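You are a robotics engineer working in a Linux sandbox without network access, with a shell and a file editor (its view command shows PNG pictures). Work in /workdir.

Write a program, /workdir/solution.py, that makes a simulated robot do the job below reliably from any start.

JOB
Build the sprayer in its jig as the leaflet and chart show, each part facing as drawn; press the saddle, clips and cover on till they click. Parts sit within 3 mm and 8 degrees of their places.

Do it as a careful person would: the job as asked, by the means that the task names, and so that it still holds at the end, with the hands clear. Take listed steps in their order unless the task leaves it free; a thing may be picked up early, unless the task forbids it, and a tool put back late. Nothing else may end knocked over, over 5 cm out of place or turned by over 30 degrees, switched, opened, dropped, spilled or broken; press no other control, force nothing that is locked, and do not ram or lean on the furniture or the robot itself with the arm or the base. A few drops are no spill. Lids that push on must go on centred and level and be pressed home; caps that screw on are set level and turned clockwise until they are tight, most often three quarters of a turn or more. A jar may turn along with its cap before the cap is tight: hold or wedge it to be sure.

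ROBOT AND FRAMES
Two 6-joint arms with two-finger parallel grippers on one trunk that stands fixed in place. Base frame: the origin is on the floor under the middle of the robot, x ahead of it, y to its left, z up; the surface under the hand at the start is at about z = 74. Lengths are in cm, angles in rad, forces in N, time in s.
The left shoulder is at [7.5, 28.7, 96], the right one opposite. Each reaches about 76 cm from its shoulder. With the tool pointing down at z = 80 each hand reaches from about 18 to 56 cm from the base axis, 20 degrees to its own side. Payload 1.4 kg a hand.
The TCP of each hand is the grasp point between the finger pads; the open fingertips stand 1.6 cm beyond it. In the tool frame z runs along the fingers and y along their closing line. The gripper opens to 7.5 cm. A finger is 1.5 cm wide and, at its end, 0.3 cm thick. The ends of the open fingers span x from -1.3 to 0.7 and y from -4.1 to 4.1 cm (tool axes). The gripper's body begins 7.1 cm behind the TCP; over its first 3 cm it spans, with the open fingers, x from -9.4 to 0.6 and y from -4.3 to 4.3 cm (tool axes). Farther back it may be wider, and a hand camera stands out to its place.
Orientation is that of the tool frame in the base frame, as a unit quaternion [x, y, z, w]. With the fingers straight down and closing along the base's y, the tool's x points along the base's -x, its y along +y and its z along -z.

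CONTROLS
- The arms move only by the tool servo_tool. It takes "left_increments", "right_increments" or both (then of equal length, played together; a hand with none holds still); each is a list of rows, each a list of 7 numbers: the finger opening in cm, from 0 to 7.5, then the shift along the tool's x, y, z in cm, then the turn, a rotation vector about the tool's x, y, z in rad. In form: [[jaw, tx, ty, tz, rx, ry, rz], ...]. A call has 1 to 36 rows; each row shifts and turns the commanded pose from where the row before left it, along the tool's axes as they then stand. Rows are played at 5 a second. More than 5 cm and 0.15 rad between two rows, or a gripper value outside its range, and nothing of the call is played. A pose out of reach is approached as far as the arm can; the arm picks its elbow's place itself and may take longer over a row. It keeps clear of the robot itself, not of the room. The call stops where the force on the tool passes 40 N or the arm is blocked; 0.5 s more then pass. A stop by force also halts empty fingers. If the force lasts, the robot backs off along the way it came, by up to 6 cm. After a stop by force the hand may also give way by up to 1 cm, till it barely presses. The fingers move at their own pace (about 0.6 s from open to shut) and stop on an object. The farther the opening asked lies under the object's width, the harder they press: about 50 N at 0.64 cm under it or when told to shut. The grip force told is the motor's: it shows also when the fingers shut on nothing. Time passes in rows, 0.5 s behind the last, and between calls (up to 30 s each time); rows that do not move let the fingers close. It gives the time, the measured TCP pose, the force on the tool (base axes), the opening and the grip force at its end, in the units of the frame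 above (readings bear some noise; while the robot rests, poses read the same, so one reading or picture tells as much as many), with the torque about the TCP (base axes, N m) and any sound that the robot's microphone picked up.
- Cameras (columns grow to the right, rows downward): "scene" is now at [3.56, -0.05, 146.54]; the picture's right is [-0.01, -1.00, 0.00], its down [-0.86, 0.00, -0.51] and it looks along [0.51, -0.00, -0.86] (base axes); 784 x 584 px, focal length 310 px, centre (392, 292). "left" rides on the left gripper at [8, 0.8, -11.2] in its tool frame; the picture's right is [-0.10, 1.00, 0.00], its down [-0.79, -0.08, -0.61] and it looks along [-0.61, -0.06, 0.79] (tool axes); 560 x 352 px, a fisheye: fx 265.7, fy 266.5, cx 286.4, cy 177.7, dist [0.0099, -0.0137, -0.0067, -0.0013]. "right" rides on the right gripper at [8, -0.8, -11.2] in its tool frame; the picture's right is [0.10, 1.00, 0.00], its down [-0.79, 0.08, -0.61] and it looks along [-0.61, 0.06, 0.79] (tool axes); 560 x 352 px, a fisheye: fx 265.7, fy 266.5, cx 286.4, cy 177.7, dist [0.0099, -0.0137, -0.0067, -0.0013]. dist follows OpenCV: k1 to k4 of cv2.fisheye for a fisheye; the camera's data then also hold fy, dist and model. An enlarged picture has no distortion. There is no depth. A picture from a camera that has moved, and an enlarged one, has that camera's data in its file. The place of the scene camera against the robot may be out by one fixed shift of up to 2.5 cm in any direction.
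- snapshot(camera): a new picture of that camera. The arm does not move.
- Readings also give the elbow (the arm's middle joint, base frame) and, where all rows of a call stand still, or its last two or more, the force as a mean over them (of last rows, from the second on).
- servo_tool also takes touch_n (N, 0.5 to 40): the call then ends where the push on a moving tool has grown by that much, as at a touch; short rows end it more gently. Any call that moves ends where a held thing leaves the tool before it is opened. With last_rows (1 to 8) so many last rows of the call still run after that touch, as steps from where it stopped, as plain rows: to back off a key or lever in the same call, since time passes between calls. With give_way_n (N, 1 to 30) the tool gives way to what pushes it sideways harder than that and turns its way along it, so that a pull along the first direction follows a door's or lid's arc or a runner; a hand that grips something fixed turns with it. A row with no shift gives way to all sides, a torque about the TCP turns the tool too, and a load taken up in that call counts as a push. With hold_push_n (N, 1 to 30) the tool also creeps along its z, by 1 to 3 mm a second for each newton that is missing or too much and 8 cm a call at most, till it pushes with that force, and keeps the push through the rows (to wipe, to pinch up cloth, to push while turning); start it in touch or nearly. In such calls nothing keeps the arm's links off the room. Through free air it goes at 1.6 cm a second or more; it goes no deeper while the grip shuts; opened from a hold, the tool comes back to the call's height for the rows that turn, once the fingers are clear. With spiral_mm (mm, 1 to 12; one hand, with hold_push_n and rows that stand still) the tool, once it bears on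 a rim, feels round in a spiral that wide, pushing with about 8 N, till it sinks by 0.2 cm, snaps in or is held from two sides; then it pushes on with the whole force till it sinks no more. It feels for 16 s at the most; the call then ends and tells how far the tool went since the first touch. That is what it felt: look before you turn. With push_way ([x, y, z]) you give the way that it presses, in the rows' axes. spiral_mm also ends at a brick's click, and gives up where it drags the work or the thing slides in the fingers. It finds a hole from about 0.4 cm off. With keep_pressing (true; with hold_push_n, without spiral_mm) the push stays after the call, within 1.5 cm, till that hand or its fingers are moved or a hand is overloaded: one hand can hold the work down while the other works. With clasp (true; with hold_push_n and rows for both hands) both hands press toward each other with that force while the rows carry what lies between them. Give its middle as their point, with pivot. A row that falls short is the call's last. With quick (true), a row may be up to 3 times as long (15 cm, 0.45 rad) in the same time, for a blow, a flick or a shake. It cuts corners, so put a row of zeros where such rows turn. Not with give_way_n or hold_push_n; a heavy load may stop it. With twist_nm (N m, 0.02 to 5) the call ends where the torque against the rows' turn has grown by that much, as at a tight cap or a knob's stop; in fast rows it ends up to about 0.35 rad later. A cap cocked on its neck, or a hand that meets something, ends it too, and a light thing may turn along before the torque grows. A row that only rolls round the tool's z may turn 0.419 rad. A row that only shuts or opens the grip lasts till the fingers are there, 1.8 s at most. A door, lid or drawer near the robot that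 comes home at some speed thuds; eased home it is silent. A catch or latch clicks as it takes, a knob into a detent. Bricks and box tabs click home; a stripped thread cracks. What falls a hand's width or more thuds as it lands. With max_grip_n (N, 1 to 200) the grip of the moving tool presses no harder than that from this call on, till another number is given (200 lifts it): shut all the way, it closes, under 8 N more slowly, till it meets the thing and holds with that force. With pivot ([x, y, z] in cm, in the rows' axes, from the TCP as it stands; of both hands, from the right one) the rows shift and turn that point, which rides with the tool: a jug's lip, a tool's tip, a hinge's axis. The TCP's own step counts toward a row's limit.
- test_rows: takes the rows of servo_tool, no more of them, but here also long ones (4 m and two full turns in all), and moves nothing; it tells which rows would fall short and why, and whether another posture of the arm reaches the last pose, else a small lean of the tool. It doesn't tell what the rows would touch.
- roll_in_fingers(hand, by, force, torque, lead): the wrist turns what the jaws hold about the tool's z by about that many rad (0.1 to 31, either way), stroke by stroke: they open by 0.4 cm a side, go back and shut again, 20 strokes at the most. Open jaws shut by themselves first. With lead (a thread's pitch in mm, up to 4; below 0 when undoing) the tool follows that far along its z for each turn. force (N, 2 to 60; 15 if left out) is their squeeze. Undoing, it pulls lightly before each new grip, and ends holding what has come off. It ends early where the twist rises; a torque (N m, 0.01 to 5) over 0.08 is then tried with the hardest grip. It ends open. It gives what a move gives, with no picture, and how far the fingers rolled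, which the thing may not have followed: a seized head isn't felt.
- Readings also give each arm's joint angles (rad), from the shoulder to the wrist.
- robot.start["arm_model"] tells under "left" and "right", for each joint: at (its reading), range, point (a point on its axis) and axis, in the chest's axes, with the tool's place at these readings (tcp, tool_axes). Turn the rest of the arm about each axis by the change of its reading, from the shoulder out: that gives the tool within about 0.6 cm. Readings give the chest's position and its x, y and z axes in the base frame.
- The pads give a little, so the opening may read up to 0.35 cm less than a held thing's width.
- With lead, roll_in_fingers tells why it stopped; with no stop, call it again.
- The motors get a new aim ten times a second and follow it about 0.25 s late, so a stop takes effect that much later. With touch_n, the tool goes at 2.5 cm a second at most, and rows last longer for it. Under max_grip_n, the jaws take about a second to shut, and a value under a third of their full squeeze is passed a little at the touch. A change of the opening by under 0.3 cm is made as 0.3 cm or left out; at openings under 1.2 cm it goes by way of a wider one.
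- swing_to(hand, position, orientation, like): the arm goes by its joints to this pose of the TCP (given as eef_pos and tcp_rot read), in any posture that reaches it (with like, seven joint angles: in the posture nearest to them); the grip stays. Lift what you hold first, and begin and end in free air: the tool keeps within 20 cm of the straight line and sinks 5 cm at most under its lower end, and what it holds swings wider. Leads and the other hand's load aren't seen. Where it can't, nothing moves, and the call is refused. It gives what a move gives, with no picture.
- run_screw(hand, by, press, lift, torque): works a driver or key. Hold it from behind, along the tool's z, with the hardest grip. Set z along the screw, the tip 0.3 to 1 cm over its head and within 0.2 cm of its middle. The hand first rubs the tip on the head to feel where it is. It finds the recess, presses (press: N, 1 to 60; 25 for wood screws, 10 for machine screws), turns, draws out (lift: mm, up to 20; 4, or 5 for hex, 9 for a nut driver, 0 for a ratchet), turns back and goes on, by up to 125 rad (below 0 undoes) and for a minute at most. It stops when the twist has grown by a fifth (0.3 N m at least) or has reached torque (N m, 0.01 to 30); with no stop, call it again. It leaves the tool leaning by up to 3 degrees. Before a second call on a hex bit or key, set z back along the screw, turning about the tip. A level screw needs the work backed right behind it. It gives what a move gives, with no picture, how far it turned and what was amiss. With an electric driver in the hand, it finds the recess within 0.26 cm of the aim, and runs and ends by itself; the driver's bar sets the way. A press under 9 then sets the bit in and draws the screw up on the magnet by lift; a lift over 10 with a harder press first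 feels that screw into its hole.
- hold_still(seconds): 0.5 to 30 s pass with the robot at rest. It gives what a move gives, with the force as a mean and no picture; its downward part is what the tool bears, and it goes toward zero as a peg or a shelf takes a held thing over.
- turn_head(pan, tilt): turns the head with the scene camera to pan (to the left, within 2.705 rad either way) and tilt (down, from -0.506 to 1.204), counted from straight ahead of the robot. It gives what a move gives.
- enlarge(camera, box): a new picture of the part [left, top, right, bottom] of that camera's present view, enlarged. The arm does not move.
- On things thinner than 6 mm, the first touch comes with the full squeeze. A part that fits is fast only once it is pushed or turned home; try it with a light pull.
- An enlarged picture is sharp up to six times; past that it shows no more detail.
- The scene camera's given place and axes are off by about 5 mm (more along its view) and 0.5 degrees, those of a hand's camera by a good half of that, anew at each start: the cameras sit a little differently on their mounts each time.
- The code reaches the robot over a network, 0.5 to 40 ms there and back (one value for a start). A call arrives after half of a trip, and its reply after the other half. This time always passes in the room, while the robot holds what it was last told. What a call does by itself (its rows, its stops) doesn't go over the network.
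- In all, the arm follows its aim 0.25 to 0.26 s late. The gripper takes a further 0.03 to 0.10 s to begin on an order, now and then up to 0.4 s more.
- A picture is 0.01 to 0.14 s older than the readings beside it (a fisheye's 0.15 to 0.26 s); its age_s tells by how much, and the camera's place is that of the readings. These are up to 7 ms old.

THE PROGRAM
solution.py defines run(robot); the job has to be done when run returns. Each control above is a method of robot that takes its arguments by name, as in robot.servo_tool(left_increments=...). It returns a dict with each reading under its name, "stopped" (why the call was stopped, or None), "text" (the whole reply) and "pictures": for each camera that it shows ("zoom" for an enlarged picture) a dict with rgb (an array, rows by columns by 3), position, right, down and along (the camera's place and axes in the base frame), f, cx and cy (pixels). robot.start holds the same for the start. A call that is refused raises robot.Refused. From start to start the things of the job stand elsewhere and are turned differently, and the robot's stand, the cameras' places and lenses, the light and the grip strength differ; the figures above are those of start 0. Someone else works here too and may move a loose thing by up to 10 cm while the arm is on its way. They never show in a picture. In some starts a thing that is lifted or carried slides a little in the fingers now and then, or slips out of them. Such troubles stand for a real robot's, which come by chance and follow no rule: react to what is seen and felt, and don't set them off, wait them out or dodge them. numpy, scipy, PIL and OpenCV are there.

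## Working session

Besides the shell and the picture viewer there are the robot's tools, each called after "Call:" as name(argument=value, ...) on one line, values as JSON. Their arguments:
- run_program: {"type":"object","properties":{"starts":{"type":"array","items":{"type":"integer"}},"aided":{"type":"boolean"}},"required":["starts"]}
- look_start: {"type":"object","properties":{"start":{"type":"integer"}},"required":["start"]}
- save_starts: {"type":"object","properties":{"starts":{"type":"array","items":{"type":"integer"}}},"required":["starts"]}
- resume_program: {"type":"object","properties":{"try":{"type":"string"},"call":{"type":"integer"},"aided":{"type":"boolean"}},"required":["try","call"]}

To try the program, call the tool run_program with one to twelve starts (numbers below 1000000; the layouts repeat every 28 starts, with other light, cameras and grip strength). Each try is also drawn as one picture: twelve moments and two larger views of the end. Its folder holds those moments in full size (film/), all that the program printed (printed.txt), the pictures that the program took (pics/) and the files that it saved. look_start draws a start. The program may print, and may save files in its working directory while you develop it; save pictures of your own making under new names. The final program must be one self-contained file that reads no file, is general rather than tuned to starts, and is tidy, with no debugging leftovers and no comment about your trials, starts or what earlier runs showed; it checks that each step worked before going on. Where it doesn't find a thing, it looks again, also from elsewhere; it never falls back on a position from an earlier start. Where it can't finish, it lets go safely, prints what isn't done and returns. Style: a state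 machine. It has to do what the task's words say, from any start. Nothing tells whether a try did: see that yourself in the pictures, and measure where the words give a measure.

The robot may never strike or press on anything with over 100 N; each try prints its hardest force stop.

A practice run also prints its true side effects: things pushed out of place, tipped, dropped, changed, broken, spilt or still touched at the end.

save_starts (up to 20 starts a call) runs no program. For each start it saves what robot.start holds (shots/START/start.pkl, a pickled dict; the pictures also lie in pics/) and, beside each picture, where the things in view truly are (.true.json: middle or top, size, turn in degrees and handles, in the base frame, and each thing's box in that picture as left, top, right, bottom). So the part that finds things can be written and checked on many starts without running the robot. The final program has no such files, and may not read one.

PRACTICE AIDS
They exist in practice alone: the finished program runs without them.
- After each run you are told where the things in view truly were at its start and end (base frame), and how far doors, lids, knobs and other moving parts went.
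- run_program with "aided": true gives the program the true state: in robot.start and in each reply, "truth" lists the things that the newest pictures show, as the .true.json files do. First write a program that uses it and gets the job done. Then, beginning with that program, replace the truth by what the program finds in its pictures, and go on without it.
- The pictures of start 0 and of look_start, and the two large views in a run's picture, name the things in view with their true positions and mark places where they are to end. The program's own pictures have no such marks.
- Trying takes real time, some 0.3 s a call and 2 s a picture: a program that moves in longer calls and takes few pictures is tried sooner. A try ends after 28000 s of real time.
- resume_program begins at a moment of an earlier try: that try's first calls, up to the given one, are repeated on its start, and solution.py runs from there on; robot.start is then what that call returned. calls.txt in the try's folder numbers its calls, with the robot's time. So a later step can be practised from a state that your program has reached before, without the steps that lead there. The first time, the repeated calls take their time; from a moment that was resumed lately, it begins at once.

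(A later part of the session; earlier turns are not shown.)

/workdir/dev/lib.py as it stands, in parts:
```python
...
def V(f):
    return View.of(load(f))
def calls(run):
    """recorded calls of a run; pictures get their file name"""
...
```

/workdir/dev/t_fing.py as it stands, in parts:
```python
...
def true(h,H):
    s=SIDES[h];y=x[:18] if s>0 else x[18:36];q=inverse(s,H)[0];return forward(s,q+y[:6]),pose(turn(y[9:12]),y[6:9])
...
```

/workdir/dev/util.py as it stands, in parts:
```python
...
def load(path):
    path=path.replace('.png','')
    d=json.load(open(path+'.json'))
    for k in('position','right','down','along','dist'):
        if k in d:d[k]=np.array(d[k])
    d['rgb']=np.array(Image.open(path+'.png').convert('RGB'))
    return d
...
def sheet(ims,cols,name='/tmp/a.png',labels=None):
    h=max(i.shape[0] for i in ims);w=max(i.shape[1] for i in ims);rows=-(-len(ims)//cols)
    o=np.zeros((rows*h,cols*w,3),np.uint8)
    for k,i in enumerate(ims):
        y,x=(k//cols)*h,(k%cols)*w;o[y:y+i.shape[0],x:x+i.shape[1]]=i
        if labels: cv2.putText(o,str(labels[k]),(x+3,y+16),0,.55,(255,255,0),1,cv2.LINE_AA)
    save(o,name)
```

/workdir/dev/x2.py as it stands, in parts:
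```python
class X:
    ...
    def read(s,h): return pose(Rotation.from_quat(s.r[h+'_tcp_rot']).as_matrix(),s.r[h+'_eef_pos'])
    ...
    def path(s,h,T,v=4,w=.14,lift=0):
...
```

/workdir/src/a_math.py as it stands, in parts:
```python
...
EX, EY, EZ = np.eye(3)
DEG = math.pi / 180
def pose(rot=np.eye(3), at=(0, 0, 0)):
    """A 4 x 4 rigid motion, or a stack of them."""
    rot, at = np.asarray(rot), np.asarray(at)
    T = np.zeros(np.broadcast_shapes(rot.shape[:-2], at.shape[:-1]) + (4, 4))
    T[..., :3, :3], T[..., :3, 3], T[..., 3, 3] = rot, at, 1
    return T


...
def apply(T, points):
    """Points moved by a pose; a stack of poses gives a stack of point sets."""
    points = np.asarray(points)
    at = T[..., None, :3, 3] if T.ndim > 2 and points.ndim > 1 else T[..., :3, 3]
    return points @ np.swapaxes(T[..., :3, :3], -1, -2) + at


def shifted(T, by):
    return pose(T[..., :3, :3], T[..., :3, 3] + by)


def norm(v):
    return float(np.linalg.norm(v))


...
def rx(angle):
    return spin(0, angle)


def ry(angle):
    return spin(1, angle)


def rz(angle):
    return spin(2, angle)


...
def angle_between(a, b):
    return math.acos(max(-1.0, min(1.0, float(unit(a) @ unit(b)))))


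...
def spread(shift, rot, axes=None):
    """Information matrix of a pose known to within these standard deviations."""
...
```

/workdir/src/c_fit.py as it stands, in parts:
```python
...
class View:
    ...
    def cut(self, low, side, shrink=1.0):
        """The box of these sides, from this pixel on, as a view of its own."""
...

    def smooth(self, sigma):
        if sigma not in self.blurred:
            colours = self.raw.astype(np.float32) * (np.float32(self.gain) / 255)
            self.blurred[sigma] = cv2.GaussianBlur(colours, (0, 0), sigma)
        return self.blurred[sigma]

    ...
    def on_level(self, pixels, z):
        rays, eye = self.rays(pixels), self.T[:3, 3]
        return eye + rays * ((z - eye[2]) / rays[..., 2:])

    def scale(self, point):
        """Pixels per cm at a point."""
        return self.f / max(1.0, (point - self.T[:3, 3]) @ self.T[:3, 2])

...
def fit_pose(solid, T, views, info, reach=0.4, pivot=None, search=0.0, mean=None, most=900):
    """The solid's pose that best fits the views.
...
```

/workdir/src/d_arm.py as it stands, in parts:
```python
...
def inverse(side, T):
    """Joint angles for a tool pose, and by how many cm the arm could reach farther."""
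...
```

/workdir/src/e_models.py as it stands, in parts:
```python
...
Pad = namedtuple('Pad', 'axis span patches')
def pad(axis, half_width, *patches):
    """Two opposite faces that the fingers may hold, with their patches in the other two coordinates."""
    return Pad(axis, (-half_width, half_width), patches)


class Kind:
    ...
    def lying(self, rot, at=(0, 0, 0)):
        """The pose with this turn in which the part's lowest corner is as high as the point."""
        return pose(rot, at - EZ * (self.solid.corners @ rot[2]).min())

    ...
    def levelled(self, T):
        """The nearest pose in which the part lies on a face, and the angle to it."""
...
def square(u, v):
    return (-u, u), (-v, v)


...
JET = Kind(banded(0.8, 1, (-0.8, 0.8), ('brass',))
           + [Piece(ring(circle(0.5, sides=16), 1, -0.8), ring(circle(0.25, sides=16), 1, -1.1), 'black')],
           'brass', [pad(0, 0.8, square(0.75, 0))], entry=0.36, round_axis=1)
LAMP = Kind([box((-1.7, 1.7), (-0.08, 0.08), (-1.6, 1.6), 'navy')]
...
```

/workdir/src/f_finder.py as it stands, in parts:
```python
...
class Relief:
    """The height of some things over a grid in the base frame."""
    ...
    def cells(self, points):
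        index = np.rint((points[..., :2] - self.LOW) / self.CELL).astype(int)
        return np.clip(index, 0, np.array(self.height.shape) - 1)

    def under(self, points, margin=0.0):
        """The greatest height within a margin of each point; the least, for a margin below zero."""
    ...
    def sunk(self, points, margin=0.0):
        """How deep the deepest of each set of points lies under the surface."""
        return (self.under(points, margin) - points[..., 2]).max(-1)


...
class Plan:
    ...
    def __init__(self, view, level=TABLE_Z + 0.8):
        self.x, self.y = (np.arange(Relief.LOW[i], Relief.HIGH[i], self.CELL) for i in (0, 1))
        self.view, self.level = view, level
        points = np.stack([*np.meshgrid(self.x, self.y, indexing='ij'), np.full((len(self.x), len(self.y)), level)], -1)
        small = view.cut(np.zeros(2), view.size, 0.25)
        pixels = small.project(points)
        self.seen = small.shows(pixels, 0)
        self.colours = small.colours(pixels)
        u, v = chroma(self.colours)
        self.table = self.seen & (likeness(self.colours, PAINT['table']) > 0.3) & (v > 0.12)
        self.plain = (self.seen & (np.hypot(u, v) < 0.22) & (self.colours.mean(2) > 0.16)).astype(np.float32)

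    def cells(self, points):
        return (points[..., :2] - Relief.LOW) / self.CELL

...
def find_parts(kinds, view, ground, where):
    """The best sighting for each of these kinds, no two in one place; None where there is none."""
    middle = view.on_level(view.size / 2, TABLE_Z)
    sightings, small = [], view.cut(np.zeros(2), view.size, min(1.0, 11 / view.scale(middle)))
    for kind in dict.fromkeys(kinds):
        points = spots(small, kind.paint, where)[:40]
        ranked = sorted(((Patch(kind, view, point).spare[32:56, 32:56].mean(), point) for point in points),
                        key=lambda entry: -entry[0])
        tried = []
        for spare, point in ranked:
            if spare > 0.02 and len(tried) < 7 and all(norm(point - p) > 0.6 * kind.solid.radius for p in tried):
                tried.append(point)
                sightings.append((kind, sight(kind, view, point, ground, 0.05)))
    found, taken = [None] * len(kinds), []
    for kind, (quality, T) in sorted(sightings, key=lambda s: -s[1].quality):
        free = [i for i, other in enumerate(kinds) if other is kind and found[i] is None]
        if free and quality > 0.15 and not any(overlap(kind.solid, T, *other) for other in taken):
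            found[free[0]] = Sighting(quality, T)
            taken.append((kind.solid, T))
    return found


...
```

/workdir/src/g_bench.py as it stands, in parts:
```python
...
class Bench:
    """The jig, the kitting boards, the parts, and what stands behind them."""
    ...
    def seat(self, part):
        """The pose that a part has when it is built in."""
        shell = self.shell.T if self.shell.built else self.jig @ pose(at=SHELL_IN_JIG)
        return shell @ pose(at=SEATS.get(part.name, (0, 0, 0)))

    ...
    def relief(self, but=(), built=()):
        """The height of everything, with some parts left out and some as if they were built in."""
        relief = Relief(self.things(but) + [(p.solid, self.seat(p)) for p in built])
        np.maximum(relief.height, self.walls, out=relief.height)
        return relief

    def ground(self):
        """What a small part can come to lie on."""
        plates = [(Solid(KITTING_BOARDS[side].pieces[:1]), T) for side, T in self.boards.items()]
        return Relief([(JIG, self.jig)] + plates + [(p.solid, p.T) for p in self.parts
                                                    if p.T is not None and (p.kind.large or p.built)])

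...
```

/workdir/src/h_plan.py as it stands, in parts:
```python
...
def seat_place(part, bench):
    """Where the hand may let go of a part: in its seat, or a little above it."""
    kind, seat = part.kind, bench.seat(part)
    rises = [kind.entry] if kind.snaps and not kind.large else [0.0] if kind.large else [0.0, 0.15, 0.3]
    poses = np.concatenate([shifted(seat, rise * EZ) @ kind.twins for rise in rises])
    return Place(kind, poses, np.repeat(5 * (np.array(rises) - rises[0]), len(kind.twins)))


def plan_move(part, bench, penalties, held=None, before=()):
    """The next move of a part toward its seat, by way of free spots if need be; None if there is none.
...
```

```bash
cd /workdir; python3 - <<'E'
p='src/f_finder.py';s=open(p).read()
s=s.replace("small = view.cut(np.zeros(2), view.size, 0.25)","small = view.whole(5.5)")
s=s.replace("""middle = view.on_level(view.size / 2, TABLE_Z)
    sightings, small = [], view.cut(np.zeros(2), view.size, min(1.0, 11 / view.scale(middle)))""","sightings, small = [], view.whole(10.5)")
open(p,'w').write(s)
p='src/c_fit.py';s=open(p).read()
s=s.replace('''    def smooth(self''','''    def whole(self, scale):
        """The whole view, shrunk to so many pixels for a cm of the table."""
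        return self.cut(np.zeros(2), self.size, min(1.0, scale / self.scale(self.on_level(self.size / 2, TABLE_Z))))

    def smooth(self''')
open(p,'w').write(s)
E
cat > /tmp/t.py <<'E'
import sys;sys.path.insert(0,'/workdir/dev')
from lib import *
import os
out={}
for n in range(20):
    d=f'/workdir/shots/{n}/pics/'
    v=V(d+'000_scene');tr={}
    for c in('scene','left','right'):
        j=json.load(open(d+f'000_{c}.true.json'))
        for x in j['things']: tr[x['name'],tuple(x['centre'])]=x
    best=None
    for x in np.arange(44,64,4):
      for y in(-5,0,5):
        f=fit_pose(JIG,pose(at=(x,y,75)),[v],spread((2,2,.3),(.01,.01,.06)),.8,search=3.5,most=300)
        if best is None or f.score>best.score:best=f
    g=lambda nm:[x['centre'][:2] for x in tr.values() if x['name']==nm]
    J=best.T[:2,3];L=g('lamp board')
    s=J+[6,-7.9]
    print(n,'jig',J.round(0),round(best.score,2),'lamp',L,'dL seat %.0f dR src %s'%(norm(s-[6,30]),[round(norm(np.array(l)-[6,-30])) for l in L]),'chg',g('charging board'),'ctl',g('control board'),len(tr))
    out[n]=(best.T,list(tr.values()))
pickle.dump(out,open('/tmp/truth20.pkl','wb'))
E
python3 /tmp/t.py
```

```text
0 jig [54. -4.] 0.63 lamp [[35.7, 30.0]] dL seat 68 dR src [67] chg [[41.6, -39.1]] ctl [[38.4, -33.2]] 16
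1 jig [51.  3.] 0.74 lamp [[35.7, 35.0]] dL seat 62 dR src [71] chg [[42.2, -31.9]] ctl [[39.4, -25.8]] 16
2 jig [57.  1.] 0.78 lamp [[40.1, 34.1]] dL seat 68 dR src [73] chg [[45.9, -30.0]] ctl [[43.3, -23.8]] 16
3 jig [45. -4.] 0.74 lamp [[28.9, 30.3]] dL seat 62 dR src [65] chg [[36.5, -36.9]] ctl [[33.9, -30.8]] 16
4 jig [58.  8.] 0.89 lamp [[40.7, 40.0]] dL seat 65 dR src [78] chg [[45.0, -25.5]] ctl [[41.7, -19.8]] 16
5 jig [53.  3.] 0.89 lamp [[35.7, 35.0]] dL seat 63 dR src [71] chg [[40.9, -30.0]] ctl [[38.3, -23.8]] 16
6 jig [47. -4.] 0.74 lamp [[31.8, 30.9]] dL seat 63 dR src [66] chg [[35.9, -35.0]] ctl [[33.3, -28.8]] 16
7 jig [52.  8.] 0.87 lamp [[35.9, 40.2]] dL seat 60 dR src [76] chg [[39.1, -22.1]] ctl [[36.0, -16.2]] 16
8 jig [51.  8.] 0.87 lamp [[36.1, 41.4]] dL seat 59 dR src [77] chg [[40.5, -26.9]] ctl [[37.7, -20.8]] 16
9 jig [55.  7.] 0.89 lamp [[41.3, 44.4]] dL seat 63 dR src [82] chg [[45.5, -25.3]] ctl [[43.0, -19.0]] 16
10 jig [51.  2.] 0.7 lamp [[34.9, 33.5]] dL seat 62 dR src [70] chg [[41.9, -32.9]] ctl [[39.5, -26.7]] 16
11 jig [61.  3.] 0.87 lamp [[45.7, 35.0]] dL seat 71 dR src [76] chg [[53.8, -34.9]] ctl [[51.5, -28.7]] 16
12 jig [57.  9.] 0.89 lamp [[41.5, 41.9]] dL seat 64 dR src [80] chg [[46.6, -25.5]] ctl [[44.4, -19.2]] 16
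13 jig [51.  1.] 0.89 lamp [[37.0, 31.7]] dL seat 63 dR src [69] chg [[40.7, -28.8]] ctl [[37.2, -23.1]] 16
14 jig [52.  6.] 0.23 lamp [[35.7, 45.0]] dL seat 61 dR src [81] chg [[40.9, -20.0]] ctl [[38.3, -13.8]] 16
15 jig [61. -2.] 0.82 lamp [[46.3, 31.5]] dL seat 73 dR src [74] chg [[50.9, -35.0]] ctl [[48.3, -28.8]] 16
16 jig [63. -3.] 0.92 lamp [[45.7, 30.0]] dL seat 75 dR src [72] chg [[50.9, -35.0]] ctl [[48.3, -28.8]] 16
17 jig [46. -4.] 0.91 lamp [[30.1, 33.6]] dL seat 62 dR src [68] chg [[35.9, -35.0]] ctl [[33.3, -28.8]] 16
18 jig [56.  5.] 0.87 lamp [[40.7, 40.0]] dL seat 65 dR src [78] chg [[45.9, -25.0]] ctl [[43.3, -18.8]] 16
19 jig [50.  7.] 0.89 lamp [[34.5, 40.3]] dL seat 59 dR src [76] chg [[40.1, -27.0]] ctl [[36.7, -21.3]] 16
```

```bash
cd /workdir/dev; cat > t_plan.py <<'E'
import sys;sys.path.insert(0,'/workdir/dev')
from lib import *
def loadb(n):
    b=Bench();b.jig,b.boards,b.top,b.walls,Ts=pickle.load(open('/tmp/bench_%s.pkl'%n,'rb'))
    for p,T in zip(b.parts,Ts):p.T=T
    return b
def truthb(n):
    J,tr=pickle.load(open('/tmp/truth20.pkl','rb'))[n];b=loadb('28');b.jig=pose(at=(*J[:2,3],75));used=[]
    sh=int(round((J[0,3]-51.6)/.4));b.top=np.roll(b.top,sh,0);w=np.roll(b.walls,4*sh+30,0);w[:400]=b.walls[:400];w[-100:]=104;b.walls=w
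    for p in b.parts:
        x=[x for x in tr if x['name'] in p.name and x not in used]
        if not x: p.T=None;continue
        x=x[0];used.append(x);R=rz((x['yaw']+90)*DEG)
        if x['tilt']>60 and p.kind.round_axis is None: R=R@(rx(np.pi/2) if p.kind is SADDLE else ry(np.pi/2))
        p.T=p.kind.lying(R,[*(np.array(x['centre'])-R@p.solid.middle)[:2],max(74,x['foot_top_z'][0])])
    for sd,p,off in((1,b.parts[6],(-2.6,2.5,1.6)),(-1,b.parts[10],(0,4.6,1.3))): b.boards[sd]=p.T@pose(at=-np.array(off))
    g=b.ground()
    for p in b.parts[1:-1]:
        if p.T is not None: p.T=shifted(p.T,EZ*g.sunk(apply(p.T,p.solid.corners)))
    return b
def desc(side,T):
    q,s=inverse(side,T);return 't%2.0f az%4.0f r%2.0f sl%4.1f'%(angle_between(T[:3,2],-EZ)/DEG,math.atan2(T[1,2],T[0,2])/DEG,abs(math.asin(T[2,1]))/DEG,s)
def show(p,m,t):
    if m is None: print('  %-14s NONE %.1fs'%(p.name,t));return
    print('  %-14s %s w%.1f c%4.1f | %s | %s | %s %.1fs'%(p.name,'LR'[m.side<0],m.width,m.cost,desc(m.side,m.source@m.grip),desc(m.side,m.target@m.grip),'SEAT' if m.seats else m.target[:2,3].round(),t))
def rest(p,T): return p.kind.lying(p.kind.levelled(T)[0][:3,:3],[*T[:2,3],apply(T,p.solid.corners)[:,2].min()])
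def sim(b,limit=7.5):
    sh=Relief([(SHELL.solid,b.seat(b.shell))]);moves=0;t0=time.time()
    for i,p in enumerate(b.parts[1:-1],1):
        if p.T is not None and (sh.under(apply(p.T,p.solid.corners),2.5)>74.1).any():
            t=time.time();m=plan_move(p,b,0,before=b.parts[:i]);moves+=1
            if m:p.T=rest(p,m.target)
            else: print(' clear',end='');show(p,m,time.time()-t)
    for p in b.parts:
        for k in range(4 if p.T is not None else 0):
            t=time.time();m=plan_move(p,b,0);moves+=1
            if m is None or (m.seats and m.cost>limit) or k>1 or limit==0: show(p,m,time.time()-t)
            if m is None or m.seats:break
            p.T=rest(p,m.target)
        p.T=b.seat(p);p.built=True
    print('  moves',moves,'%.0fs'%(time.time()-t0))
if __name__=='__main__':
  for n in sys.argv[2:]:
    b=truthb(int(n)) if int(n)<20 else loadb(n);print('bench',n,b.jig[:2,3].round(),flush=True);sim(b,float(sys.argv[1]))
E
export OMP_NUM_THREADS=1; (python3 t_plan.py 7.5 2 4 9 11 12 > /tmp/o1 2>&1 &  python3 t_plan.py 7.5 15 16 18 7 8 > /tmp/o2 2>&1; wait); cat /tmp/o1 /tmp/o2
```

```text
bench 2 [57.  1.]
  motor saddle   L w1.2 c 3.3 | t30 az -90 r 0 sl 3.6 | t30 az  -0 r 0 sl 1.8 | SEAT 0.2s
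  moves 23 27s
bench 4 [58.  8.]
  brass jet      R w1.6 c12.0 | t52 az  45 r 0 sl30.6 | t54 az  79 r15 sl 0.8 | SEAT 0.3s
  trigger switch L w2.8 c 2.5 | t30 az -30 r 0 sl 8.8 | t30 az   0 r 0 sl 4.1 | SEAT 0.1s
  motor saddle   L w1.2 c 3.0 | t30 az -90 r 0 sl 4.5 | t30 az   0 r 0 sl 2.8 | SEAT 0.1s
  moves 25 17s
bench 9 [55.  7.]
  motor saddle   NONE 0.0s
  moves 18 10s
bench 11 [61.  3.]
  brass jet      NONE 0.3s
  lamp board     NONE 0.2s
  near cell clip NONE 0.0s
  motor saddle   L w1.2 c 4.5 | t38 az -60 r 0 sl17.8 | t38 az  -0 r 0 sl 1.7 | SEAT 0.2s
  moves 20 14s
bench 12 [57.  9.]
  brass jet      R w1.6 c 8.5 | t45 az 105 r 0 sl13.6 | t47 az  75 r15 sl 1.0 | SEAT 0.3s
  moves 19 11s
bench 15 [61. -2.]
  brass jet      NONE 0.4s
  lamp board     NONE 0.8s
  motor saddle   L w1.2 c 4.9 | t45 az -60 r 0 sl 7.1 | t45 az   0 r 0 sl 2.5 | SEAT 0.2s
  moves 21 22s
bench 16 [63. -3.]
 clear  water pump     NONE 0.1s
  lower shell    L w3.6 c 7.8 | t45 az   0 r 0 sl13.1 | t45 az   0 r 0 sl 9.2 | SEAT 0.3s
  water pump     NONE 0.0s
  brass jet      NONE 0.1s
  lamp board     NONE 0.2s
  moves 21 11s
bench 18 [56.  5.]
  moves 21 18s
bench 7 [52.  8.]
  moves 19 18s
bench 8 [51.  8.]
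  moves 20 17s
```

```bash
cd /workdir; python3 - <<'E'
p='src/e_models.py';s=open(p).read()
s=s.replace("'brass', [pad(0, 0.8, square(0.75, 0))], entry=0.36","'brass', [pad(0, 0.8, square(0.75, 0)), Pad(1, (-1.1, 0.8), [square(0.2, 0.2)])], entry=0.36")
open(p,'w').write(s)
p='src/h_plan.py';s=open(p).read()
s=s.replace("else [0.0, 0.15, 0.3]\n","else [0.0, 0.15, 0.3]\n    rises += [0.45, 0.6] * (kind is JET)\n")
open(p,'w').write(s)
E
cat > /tmp/t.py <<'E'
import sys;sys.path.insert(0,'/workdir/dev')
from t_plan import *
ims=[]
for n,i in((9,13),(11,12),(16,1)):
    b=truthb(n);p=b.parts[i];print(p.name,p.T[:3,3]);r=b.relief();c=r.cells(p.T[:3,3])
    h=r.height[c[0]-100:c[0]+100,c[1]-100:c[1]+100][::-1,::-1]
    ims.append(cv2.resize(cv2.applyColorMap(np.clip((h-74)*50,0,255).astype(np.uint8),cv2.COLORMAP_TURBO)[:,:,::-1],None,fx=2,fy=2))
sheet(ims,3)
for n in(4,11,12,15,16):
    b=truthb(n)
    for p in b.parts[:5]:p.T=b.seat(p);p.built=True
    p=b.parts[5]
    for k in range(3):
        m=plan_move(p,b,0);show(p,m,0)
        if m is None or m.seats:break
        p.T=rest(p,m.target)
    if m:print('     rise',m.target[2,3]-b.seat(p)[2,3])
E
python3 /tmp/t.py
```

```text
motor saddle [71.6 16.5 74.6]
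near cell clip [ 68.2 -16.2  74.6]
water pump [73.196  6.623 78.926]
  brass jet      L w1.9 c 6.3 | t 8 az -73 r 0 sl 5.0 | t53 az   0 r 0 sl 2.7 | SEAT 0.0s
     rise 0.0
  brass jet      R w1.9 c 6.9 | t30 az  51 r 0 sl 3.5 | t45 az   0 r 0 sl 1.9 | SEAT 0.0s
     rise 0.0
  brass jet      L w1.9 c13.8 | t53 az -24 r 0 sl 2.0 | t 7 az-135 r 0 sl 9.4 | [38.  0.] 0.0s
  brass jet      R w1.9 c 5.7 | t 0 az 112 r 0 sl 5.5 | t45 az   0 r 0 sl 2.9 | SEAT 0.0s
     rise 0.0
  brass jet      R w1.9 c 5.7 | t 0 az -65 r 0 sl 3.9 | t45 az   0 r 0 sl 4.5 | SEAT 0.0s
     rise 0.0
  brass jet      L w1.9 c12.8 | t45 az -36 r 0 sl 2.4 | t15 az -60 r 0 sl 7.1 | [44.  0.] 0.0s
  brass jet      R w1.9 c 5.8 | t 0 az 150 r 0 sl 4.1 | t45 az   0 r 0 sl 2.4 | SEAT 0.0s
     rise 0.0
```

View /tmp/a.png

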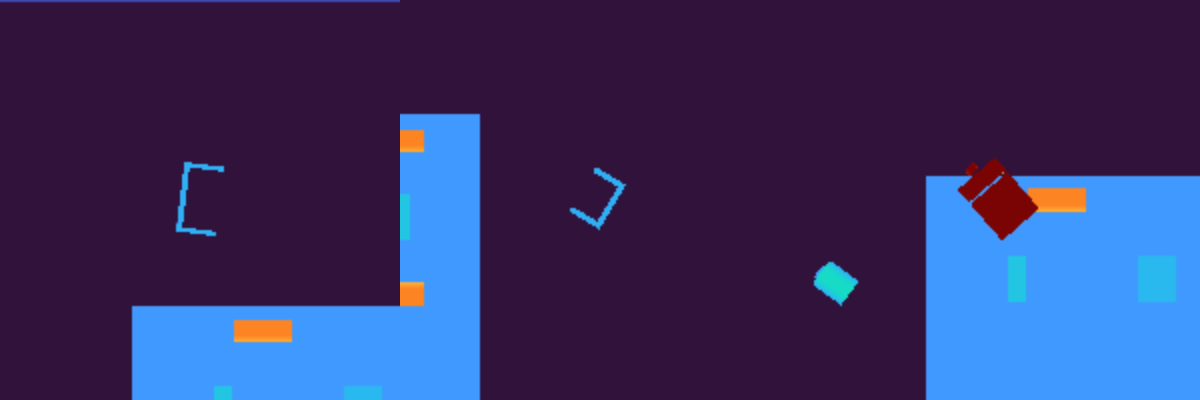

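```bash
cd /workdir/dev; cat > /tmp/t.py <<'E'
import sys;sys.path.insert(0,'/workdir/dev')
from lib import *
D=pickle.load(open('/tmp/truth20.pkl','rb'))
for n,(J,tr) in D.items():
    for x in tr:
        c=np.array(x['centre']);d=min(norm(c[:2]-[6,30*s]) for s in(1,-1));s=np.sign(c[1])
        if d>60.5: print(n,x['name'],c,'yaw',x['yaw'],'tilt',x['tilt'],x['foot_top_z'],'d %.1f head %.0f'%(d,math.atan2(c[1]-30*s,c[0]-6)/DEG))
E
python3 /tmp/t.py
```

```text
3 inline filter [63.5 -5.6 74.9] yaw -103.0 tilt 0 [74.0, 75.8] d 62.5 head 23
5 battery cell [60.6 -1.2 75.9] yaw 107.0 tilt 0 [75.0, 76.8] d 61.7 head 28
7 battery cell [65.8 -7.2 74.9] yaw 38.0 tilt 0 [74.0, 75.8] d 64.0 head 21
9 motor saddle [71.6 16.5 74.6] yaw 83.0 tilt 90 [74.0, 75.2] d 67.0 head -12
10 battery cell [61.5  1.8 75.9] yaw -134.0 tilt 0 [75.0, 76.8] d 62.3 head -27
10 motor saddle [66.8  9.9 74.6] yaw -148.0 tilt 90 [74.0, 75.2] d 64.0 head -18
11 lower shell [70.7 31.7 75.8] yaw -84.0 tilt 2 [73.3, 78.3] d 64.7 head 2
11 cell clip [ 68.2 -16.2  74.6] yaw 149.0 tilt 90 [74.0, 75.2] d 63.7 head 13
11 vented cover [ 70.  -41.1  75.3] yaw -92.0 tilt 0 [74.0, 76.7] d 65.0 head -10
12 brass jet [66.2 51.5 74.8] yaw 66.0 tilt 0 [74.0, 75.6] d 63.9 head 20
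13 water pump [67.   4.7 75.3] yaw 141.0 tilt 0 [74.0, 76.6] d 66.0 head -23
14 trigger switch [61.1 -5.  75.1] yaw -160.0 tilt 0 [74.0, 76.2] d 60.5 head 24
15 lower shell [69.7 24.9 75.8] yaw -93.0 tilt 2 [73.3, 78.3] d 63.9 head -5
15 inlet valve [65.3  2.3 76. ] yaw -89.0 tilt 0 [75.0, 77.1] d 65.5 head -25
15 vented cover [ 68.9 -31.5  75.3] yaw -173.0 tilt 0 [74.0, 76.7] d 62.9 head -1
16 water pump [73.4  6.8 75.9] yaw 41.0 tilt 19 [73.9, 77.9] d 71.3 head -19
16 brass jet [69.1 14.9 74.8] yaw 54.0 tilt 0 [74.0, 75.6] d 64.9 head -13
18 lower shell [67.1 38.9 75.8] yaw -99.0 tilt 2 [73.3, 78.3] d 61.7 head 8
18 vented cover [ 67.  -20.6  75.3] yaw -88.0 tilt 0 [74.0, 76.7] d 61.7 head 9
19 inline filter [67.2 22.  74.9] yaw 57.0 tilt 0 [74.0, 75.8] d 61.7 head -7
```

```bash
cd /workdir/dev; cat t_cal.py t_fing.py e6.py; cat ../runs/011_start31/printed.txt | head; head -5 ../runs/011_start31/calls.txt | cut -c1-200; python3 - <<'E'
from lib import *
L=calls('011_start31')
print([ (n,t[0] if t else None) for n,k,r,t in L][:30])
r=[r for n,k,r,t in L if n=='servo_tool'][-1];print({k:v for k,v in r.items() if k not in('truth','pictures')})
print([r for n,k,r,t in L if n=='enlarge'][-1].keys(),[r for n,k,r,t in L if n=='enlarge'][-1]['pictures'])
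E
```

```text
from m_jig import *
par,obs,meta=pickle.load(open('/tmp/jig2.pkl','rb'))
S=jig(par);print({k:round(v,3) for k,v in par.items()})
O=[]
for o,m in zip(obs,meta):
    if m is None:continue
    v=o[0];piv=apply(o[1],[0,0,1.]);f=fit_pose(S,o[1],[v],spread(3,.3),reach=.15,pivot=piv)
    if f.score<.6:continue
    H=readT(m[1],m[0]);O.append((m[0],inverse(SIDES[m[0]],H)[0],v.T,inv(f.T)@v.T,np.linalg.inv(f.info),H,np.array(m[1]['cmd'][m[0]])))
print(len(O),np.sqrt(np.median([np.diag(o[4]) for o in O],0)))
def torque(side,q):
    T,p,a=chain(side,q);c=apply(T,[-4.4,0,-12]);return np.einsum('ij,ij->i',np.cross(a,c-p),np.tile([0,0,-1.],(6,1)))
def solve(mode,use=None):
    n=18;x=np.zeros(2*n+3);sd=np.r_[np.tile(np.r_[[.03]*6,[.2]*3,[.006]*3,[.01 if mode else 1e-6]*6],2),3,3,.1];J0=obs[0][1];J0=pose(rz(np.arctan2(J0[1,0],J0[0,0])),[*J0[:2,3],75])
    def res(x,o):
        h,q,C,M,cov,H,cmd=o;s=SIDES[h];y=x[:n] if s>0 else x[n:2*n];t=torque(s,q)
        ft=t/[1,30,30,12,10,4] if mode!=2 else np.tanh(t/2) if mode==2 else 0
        if mode==3: ft=np.tanh((inverse(s,cmd)[0]-q)/.002)
        Ct=forward(s,q+y[:6]+y[12:]*ft)@inv(forward(s,q))@C@pose(turn(y[9:12]),y[6:9]);J=pose(rz(x[-1]),[*x[-3:-1],0]);J=pose(J[:3,:3]@J0[:3,:3],J0[:3,3]+J[:3,3])
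        return twist_between(Ct,J@M,H[:3,3])
    from scipy.optimize import least_squares
    U=O if use is None else [O[i] for i in use]
    r=least_squares(lambda x:np.r_[x/sd,np.concatenate([res(x,o)/np.r_[[.05]*3,[.002]*3] for o in U])],x,x_scale=sd)
    R=np.array([res(r.x,o) for o in O]);print(mode,'rms',np.sqrt((R**2).mean(0))*[10,10,10,57,57,57]);return r.x,R
for mode in(0,1,2,3):
    x,R=solve(mode);print(x[:18]);print(x[18:])
    if mode==0: pickle.dump(x,open('/tmp/cal8.pkl','wb'))
L=[i for i,o in enumerate(O) if o[0]=='left'];Rr=[i for i,o in enumerate(O) if o[0]=='right']
for k in(3,5,8): solve(0,L[:k]+Rr[:k]);solve(1,L[:k]+Rr[:k])
from m_jig import *
P=runpics('008_start0');x=pickle.load(open('/tmp/cal8.pkl','rb'))
def true(h,H):
    s=SIDES[h];y=x[:18] if s>0 else x[18:36];q=inverse(s,H)[0];return forward(s,q+y[:6]),pose(turn(y[9:12]),y[6:9])
def rect(i,ax,lev,u0,u1,z0,z1,k):
    fn,e=P[i];v=V(fn);Hr=readT(e,'right');Ht,M=true('right',Hr);v.T=Ht@inv(Hr)@v.T@M;H=true('left',readT(e,'left'))[0]
    U,Z=np.meshgrid(np.arange(u0,u1,1/k),np.arange(z0,z1,1/k));pts=np.insert(np.stack([U,Z],-1),1-ax,lev,-1)
    im=(np.clip(v.colours(v.project(apply(H,pts))),0,1)**.6*255).astype(np.uint8)
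    for u in range(math.ceil(u0),int(u1)+1): cv2.line(im,(round((u-u0)*k),0),(round((u-u0)*k),2000),(255,0,0) if u==0 else (0,200,255),1)
    for z in range(math.ceil(z0),int(z1)+1): cv2.line(im,(0,round((z-z0)*k)),(2000,round((z-z0)*k)),(255,0,0) if z==0 else (0,200,255),1)
    return im,(lambda:0),v,H
ims=[rect(6,0,0,-5.5,2,-5,2.5,64)[0],rect(11,1,0,-3.75,3.75,-5,2.5,64)[0],rect(5,0,0,-10,2,-9.5,2.5,40)[0]]
sheet(ims,3)
# silhouette numbers
for i,ax in((6,0),(11,1),(16,1)):
    fn,e=P[i];_,_,v,H=rect(i,ax,0,-1,1,-1,1,4);out=[]
    for z in(1.5,1.3,1,.5,0,-.5,-1,-1.5,-2,-3,-4):
        U=np.arange(-6,3.5,.01);pts=np.insert(np.c_[U,0*U+z],1-ax,0,-1);c=v.colours(v.project(apply(H,pts))[None])[0].mean(1);d=np.flatnonzero(np.diff((c<.27).astype(int)))
        out.append((z,U[d].round(2).tolist()))
    print(i,e['left_finger_gap'],out)
def run(robot):
    x=X(robot);t0=_tm.time()
    x.park()
    r=x.call('turn_head',pan=0,tilt=1.0)
    p=x.call('snapshot',camera='scene')['pictures']['scene']
    w=p['f']*784/1760;h=w*584/784
    for j in(-1,0):
        for i in(-2,-1,0,1):
            z=x.call('enlarge','tile',camera='scene',box=[392+i*w,292+j*h,392+(i+1)*w,292+(j+1)*h])['pictures']['zoom']
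    h='left';T=tool([56,6,85],0,30);x.go(h,T,pad=0,lift=2,tag='a')
    for i in range(3):x.call('hold_still','still',seconds=.5)
    for i in range(3):x.play({h:[T]},tag='zero')
    for ax in range(3):
        for d in(1,2,3,4,5,4,3,2,1,0):
            x.play({h:[shifted(T,np.eye(3)[ax]*d*.1)]},tag='step')
            if d==5:x.call('hold_still','still',seconds=.5)
    for n in(2,4,8,8):
        x.go(h,shifted(T,[0,0,1.5]),tag='up');x.go(h,T,v=1.501/n,tag='down%d'%n);x.call('hold_still','still',seconds=.5)
    print('real',round(_tm.time()-t0),x.r['t'],x.robot.n,t0%1000)
real 46 54.5 63 589.5535151958466
1 3.4 s servo_tool
2 4.5 s turn_head
3 4.5 s snapshot
4 4.6 s enlarge
5 4.6 s enlarge
[('start', None), ('servo_tool', None), ('turn_head', None), ('snapshot', None), ('enlarge', 'tile'), ('enlarge', 'tile'), ('enlarge', 'tile'), ('enlarge', 'tile'), ('enlarge', 'tile'), ('enlarge', 'tile'), ('enlarge', 'tile'), ('enlarge', 'tile'), ('servo_tool', 'a'), ('hold_still', 'still'), ('hold_still', 'still'), ('hold_still', 'still'), ('servo_tool', 'zero'), ('servo_tool', 'zero'), ('servo_tool', 'zero'), ('servo_tool', 'step'), ('servo_tool', 'step'), ('servo_tool', 'step'), ('servo_tool', 'step'), ('servo_tool', 'step'), ('hold_still', 'still'), ('servo_tool', 'step'), ('servo_tool', 'step'), ('servo_tool', 'step'), ('servo_tool', 'step'), ('servo_tool', 'step')]
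{'stopped': None, 'text': "t: 53.5\nleft_eef_pos: [56.0, 5.98, 85.11]\nleft_tcp_rot: [0.0, 0.966, -0.002, 0.257]\nleft_contact_force: [-0.7, 0.4, -0.4]\nleft_ft_torque: [0.0, 0.0, 0.0]\nleft_finger_gap: 7.5\nleft_gripper_force: 0.0\nleft_joint angles: [0.485, 0.929, 0.0, 1.023, 0.721, 1.803, 0.429]\nleft_elbow: [26.52, 19.19, 111.8]\nright_eef_pos: [23.96, -58.11, 100.04]\nright_tcp_rot: [0.002, 1.0, -0.004, -0.001]\nright_contact_force: [-0.3, 0.2, -0.2]\nright_ft_torque: [-0.04, 0.02, 0.0]\nright_finger_gap: 7.5\nright_gripper_force: 0.1\nright_joint angles: [-0.895, 0.339, 0.0, 1.347, 1.45, 1.578, -0.892]\nright_elbow: [12.69, -38.4, 120.89]\nleft joints allow a turn about the tool's z of: [2.443, -1.571]\nchest position: [-0.01, -0.01, 96.02]\nchest axes: [[1.0, 0.0, 0.0], [0.0, 1.0, 0.0], [0.0, 0.0, 1.0]]\nhead pan, tilt: [-0.002, 0.998]", 't': 53.5, 'left_eef_pos': [56.0, 5.98, 85.11], 'left_tcp_rot': [0.0, 0.966, -0.002, 0.257], 'left_contact_force': [-0.7, 0.4, -0.4], 'left_ft_torque': [0.0, 0.0, 0.0], 'left_finger_gap': 7.5, 'left_gripper_force': 0.0, 'left_joint angles': [0.485, 0.929, 0.0, 1.023, 0.721, 1.803, 0.429], 'left_elbow': [26.52, 19.19, 111.8], 'right_eef_pos': [23.96, -58.11, 100.04], 'right_tcp_rot': [0.002, 1.0, -0.004, -0.001], 'right_contact_force': [-0.3, 0.2, -0.2], 'right_ft_torque': [-0.04, 0.02, 0.0], 'right_finger_gap': 7.5, 'right_gripper_force': 0.1, 'right_joint angles': [-0.895, 0.339, 0.0, 1.347, 1.45, 1.578, -0.892], 'right_elbow': [12.69, -38.4, 120.89], "left joints allow a turn about the tool's z of": [2.443, -1.571], 'chest position': [-0.01, -0.01, 96.02], 'chest axes': [[1.0, 0.0, 0.0], [0.0, 1.0, 0.0], [0.0, 0.0, 1.0]], 'head pan, tilt': [-0.002, 0.998]}
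dict_keys(['stopped', 'text', '5.04 times; it has an f, cx and cy of its own', 'truth', 'pictures']) {'zoom': {'position': array([  3.92,  -0.01, 146.88]), 'right': array([-0.001, -1.   ,  0.   ]), 'down': array([-0.841,  0.001, -0.541]), 'along': array([ 0.541, -0.001, -0.841]), 'f': 1759.9, 'cx': -784.1, 'cy': 0.0, 'age_s': 0.096, 'file': '/workdir/runs/011_start31/pics/011_zoom.png'}}
```

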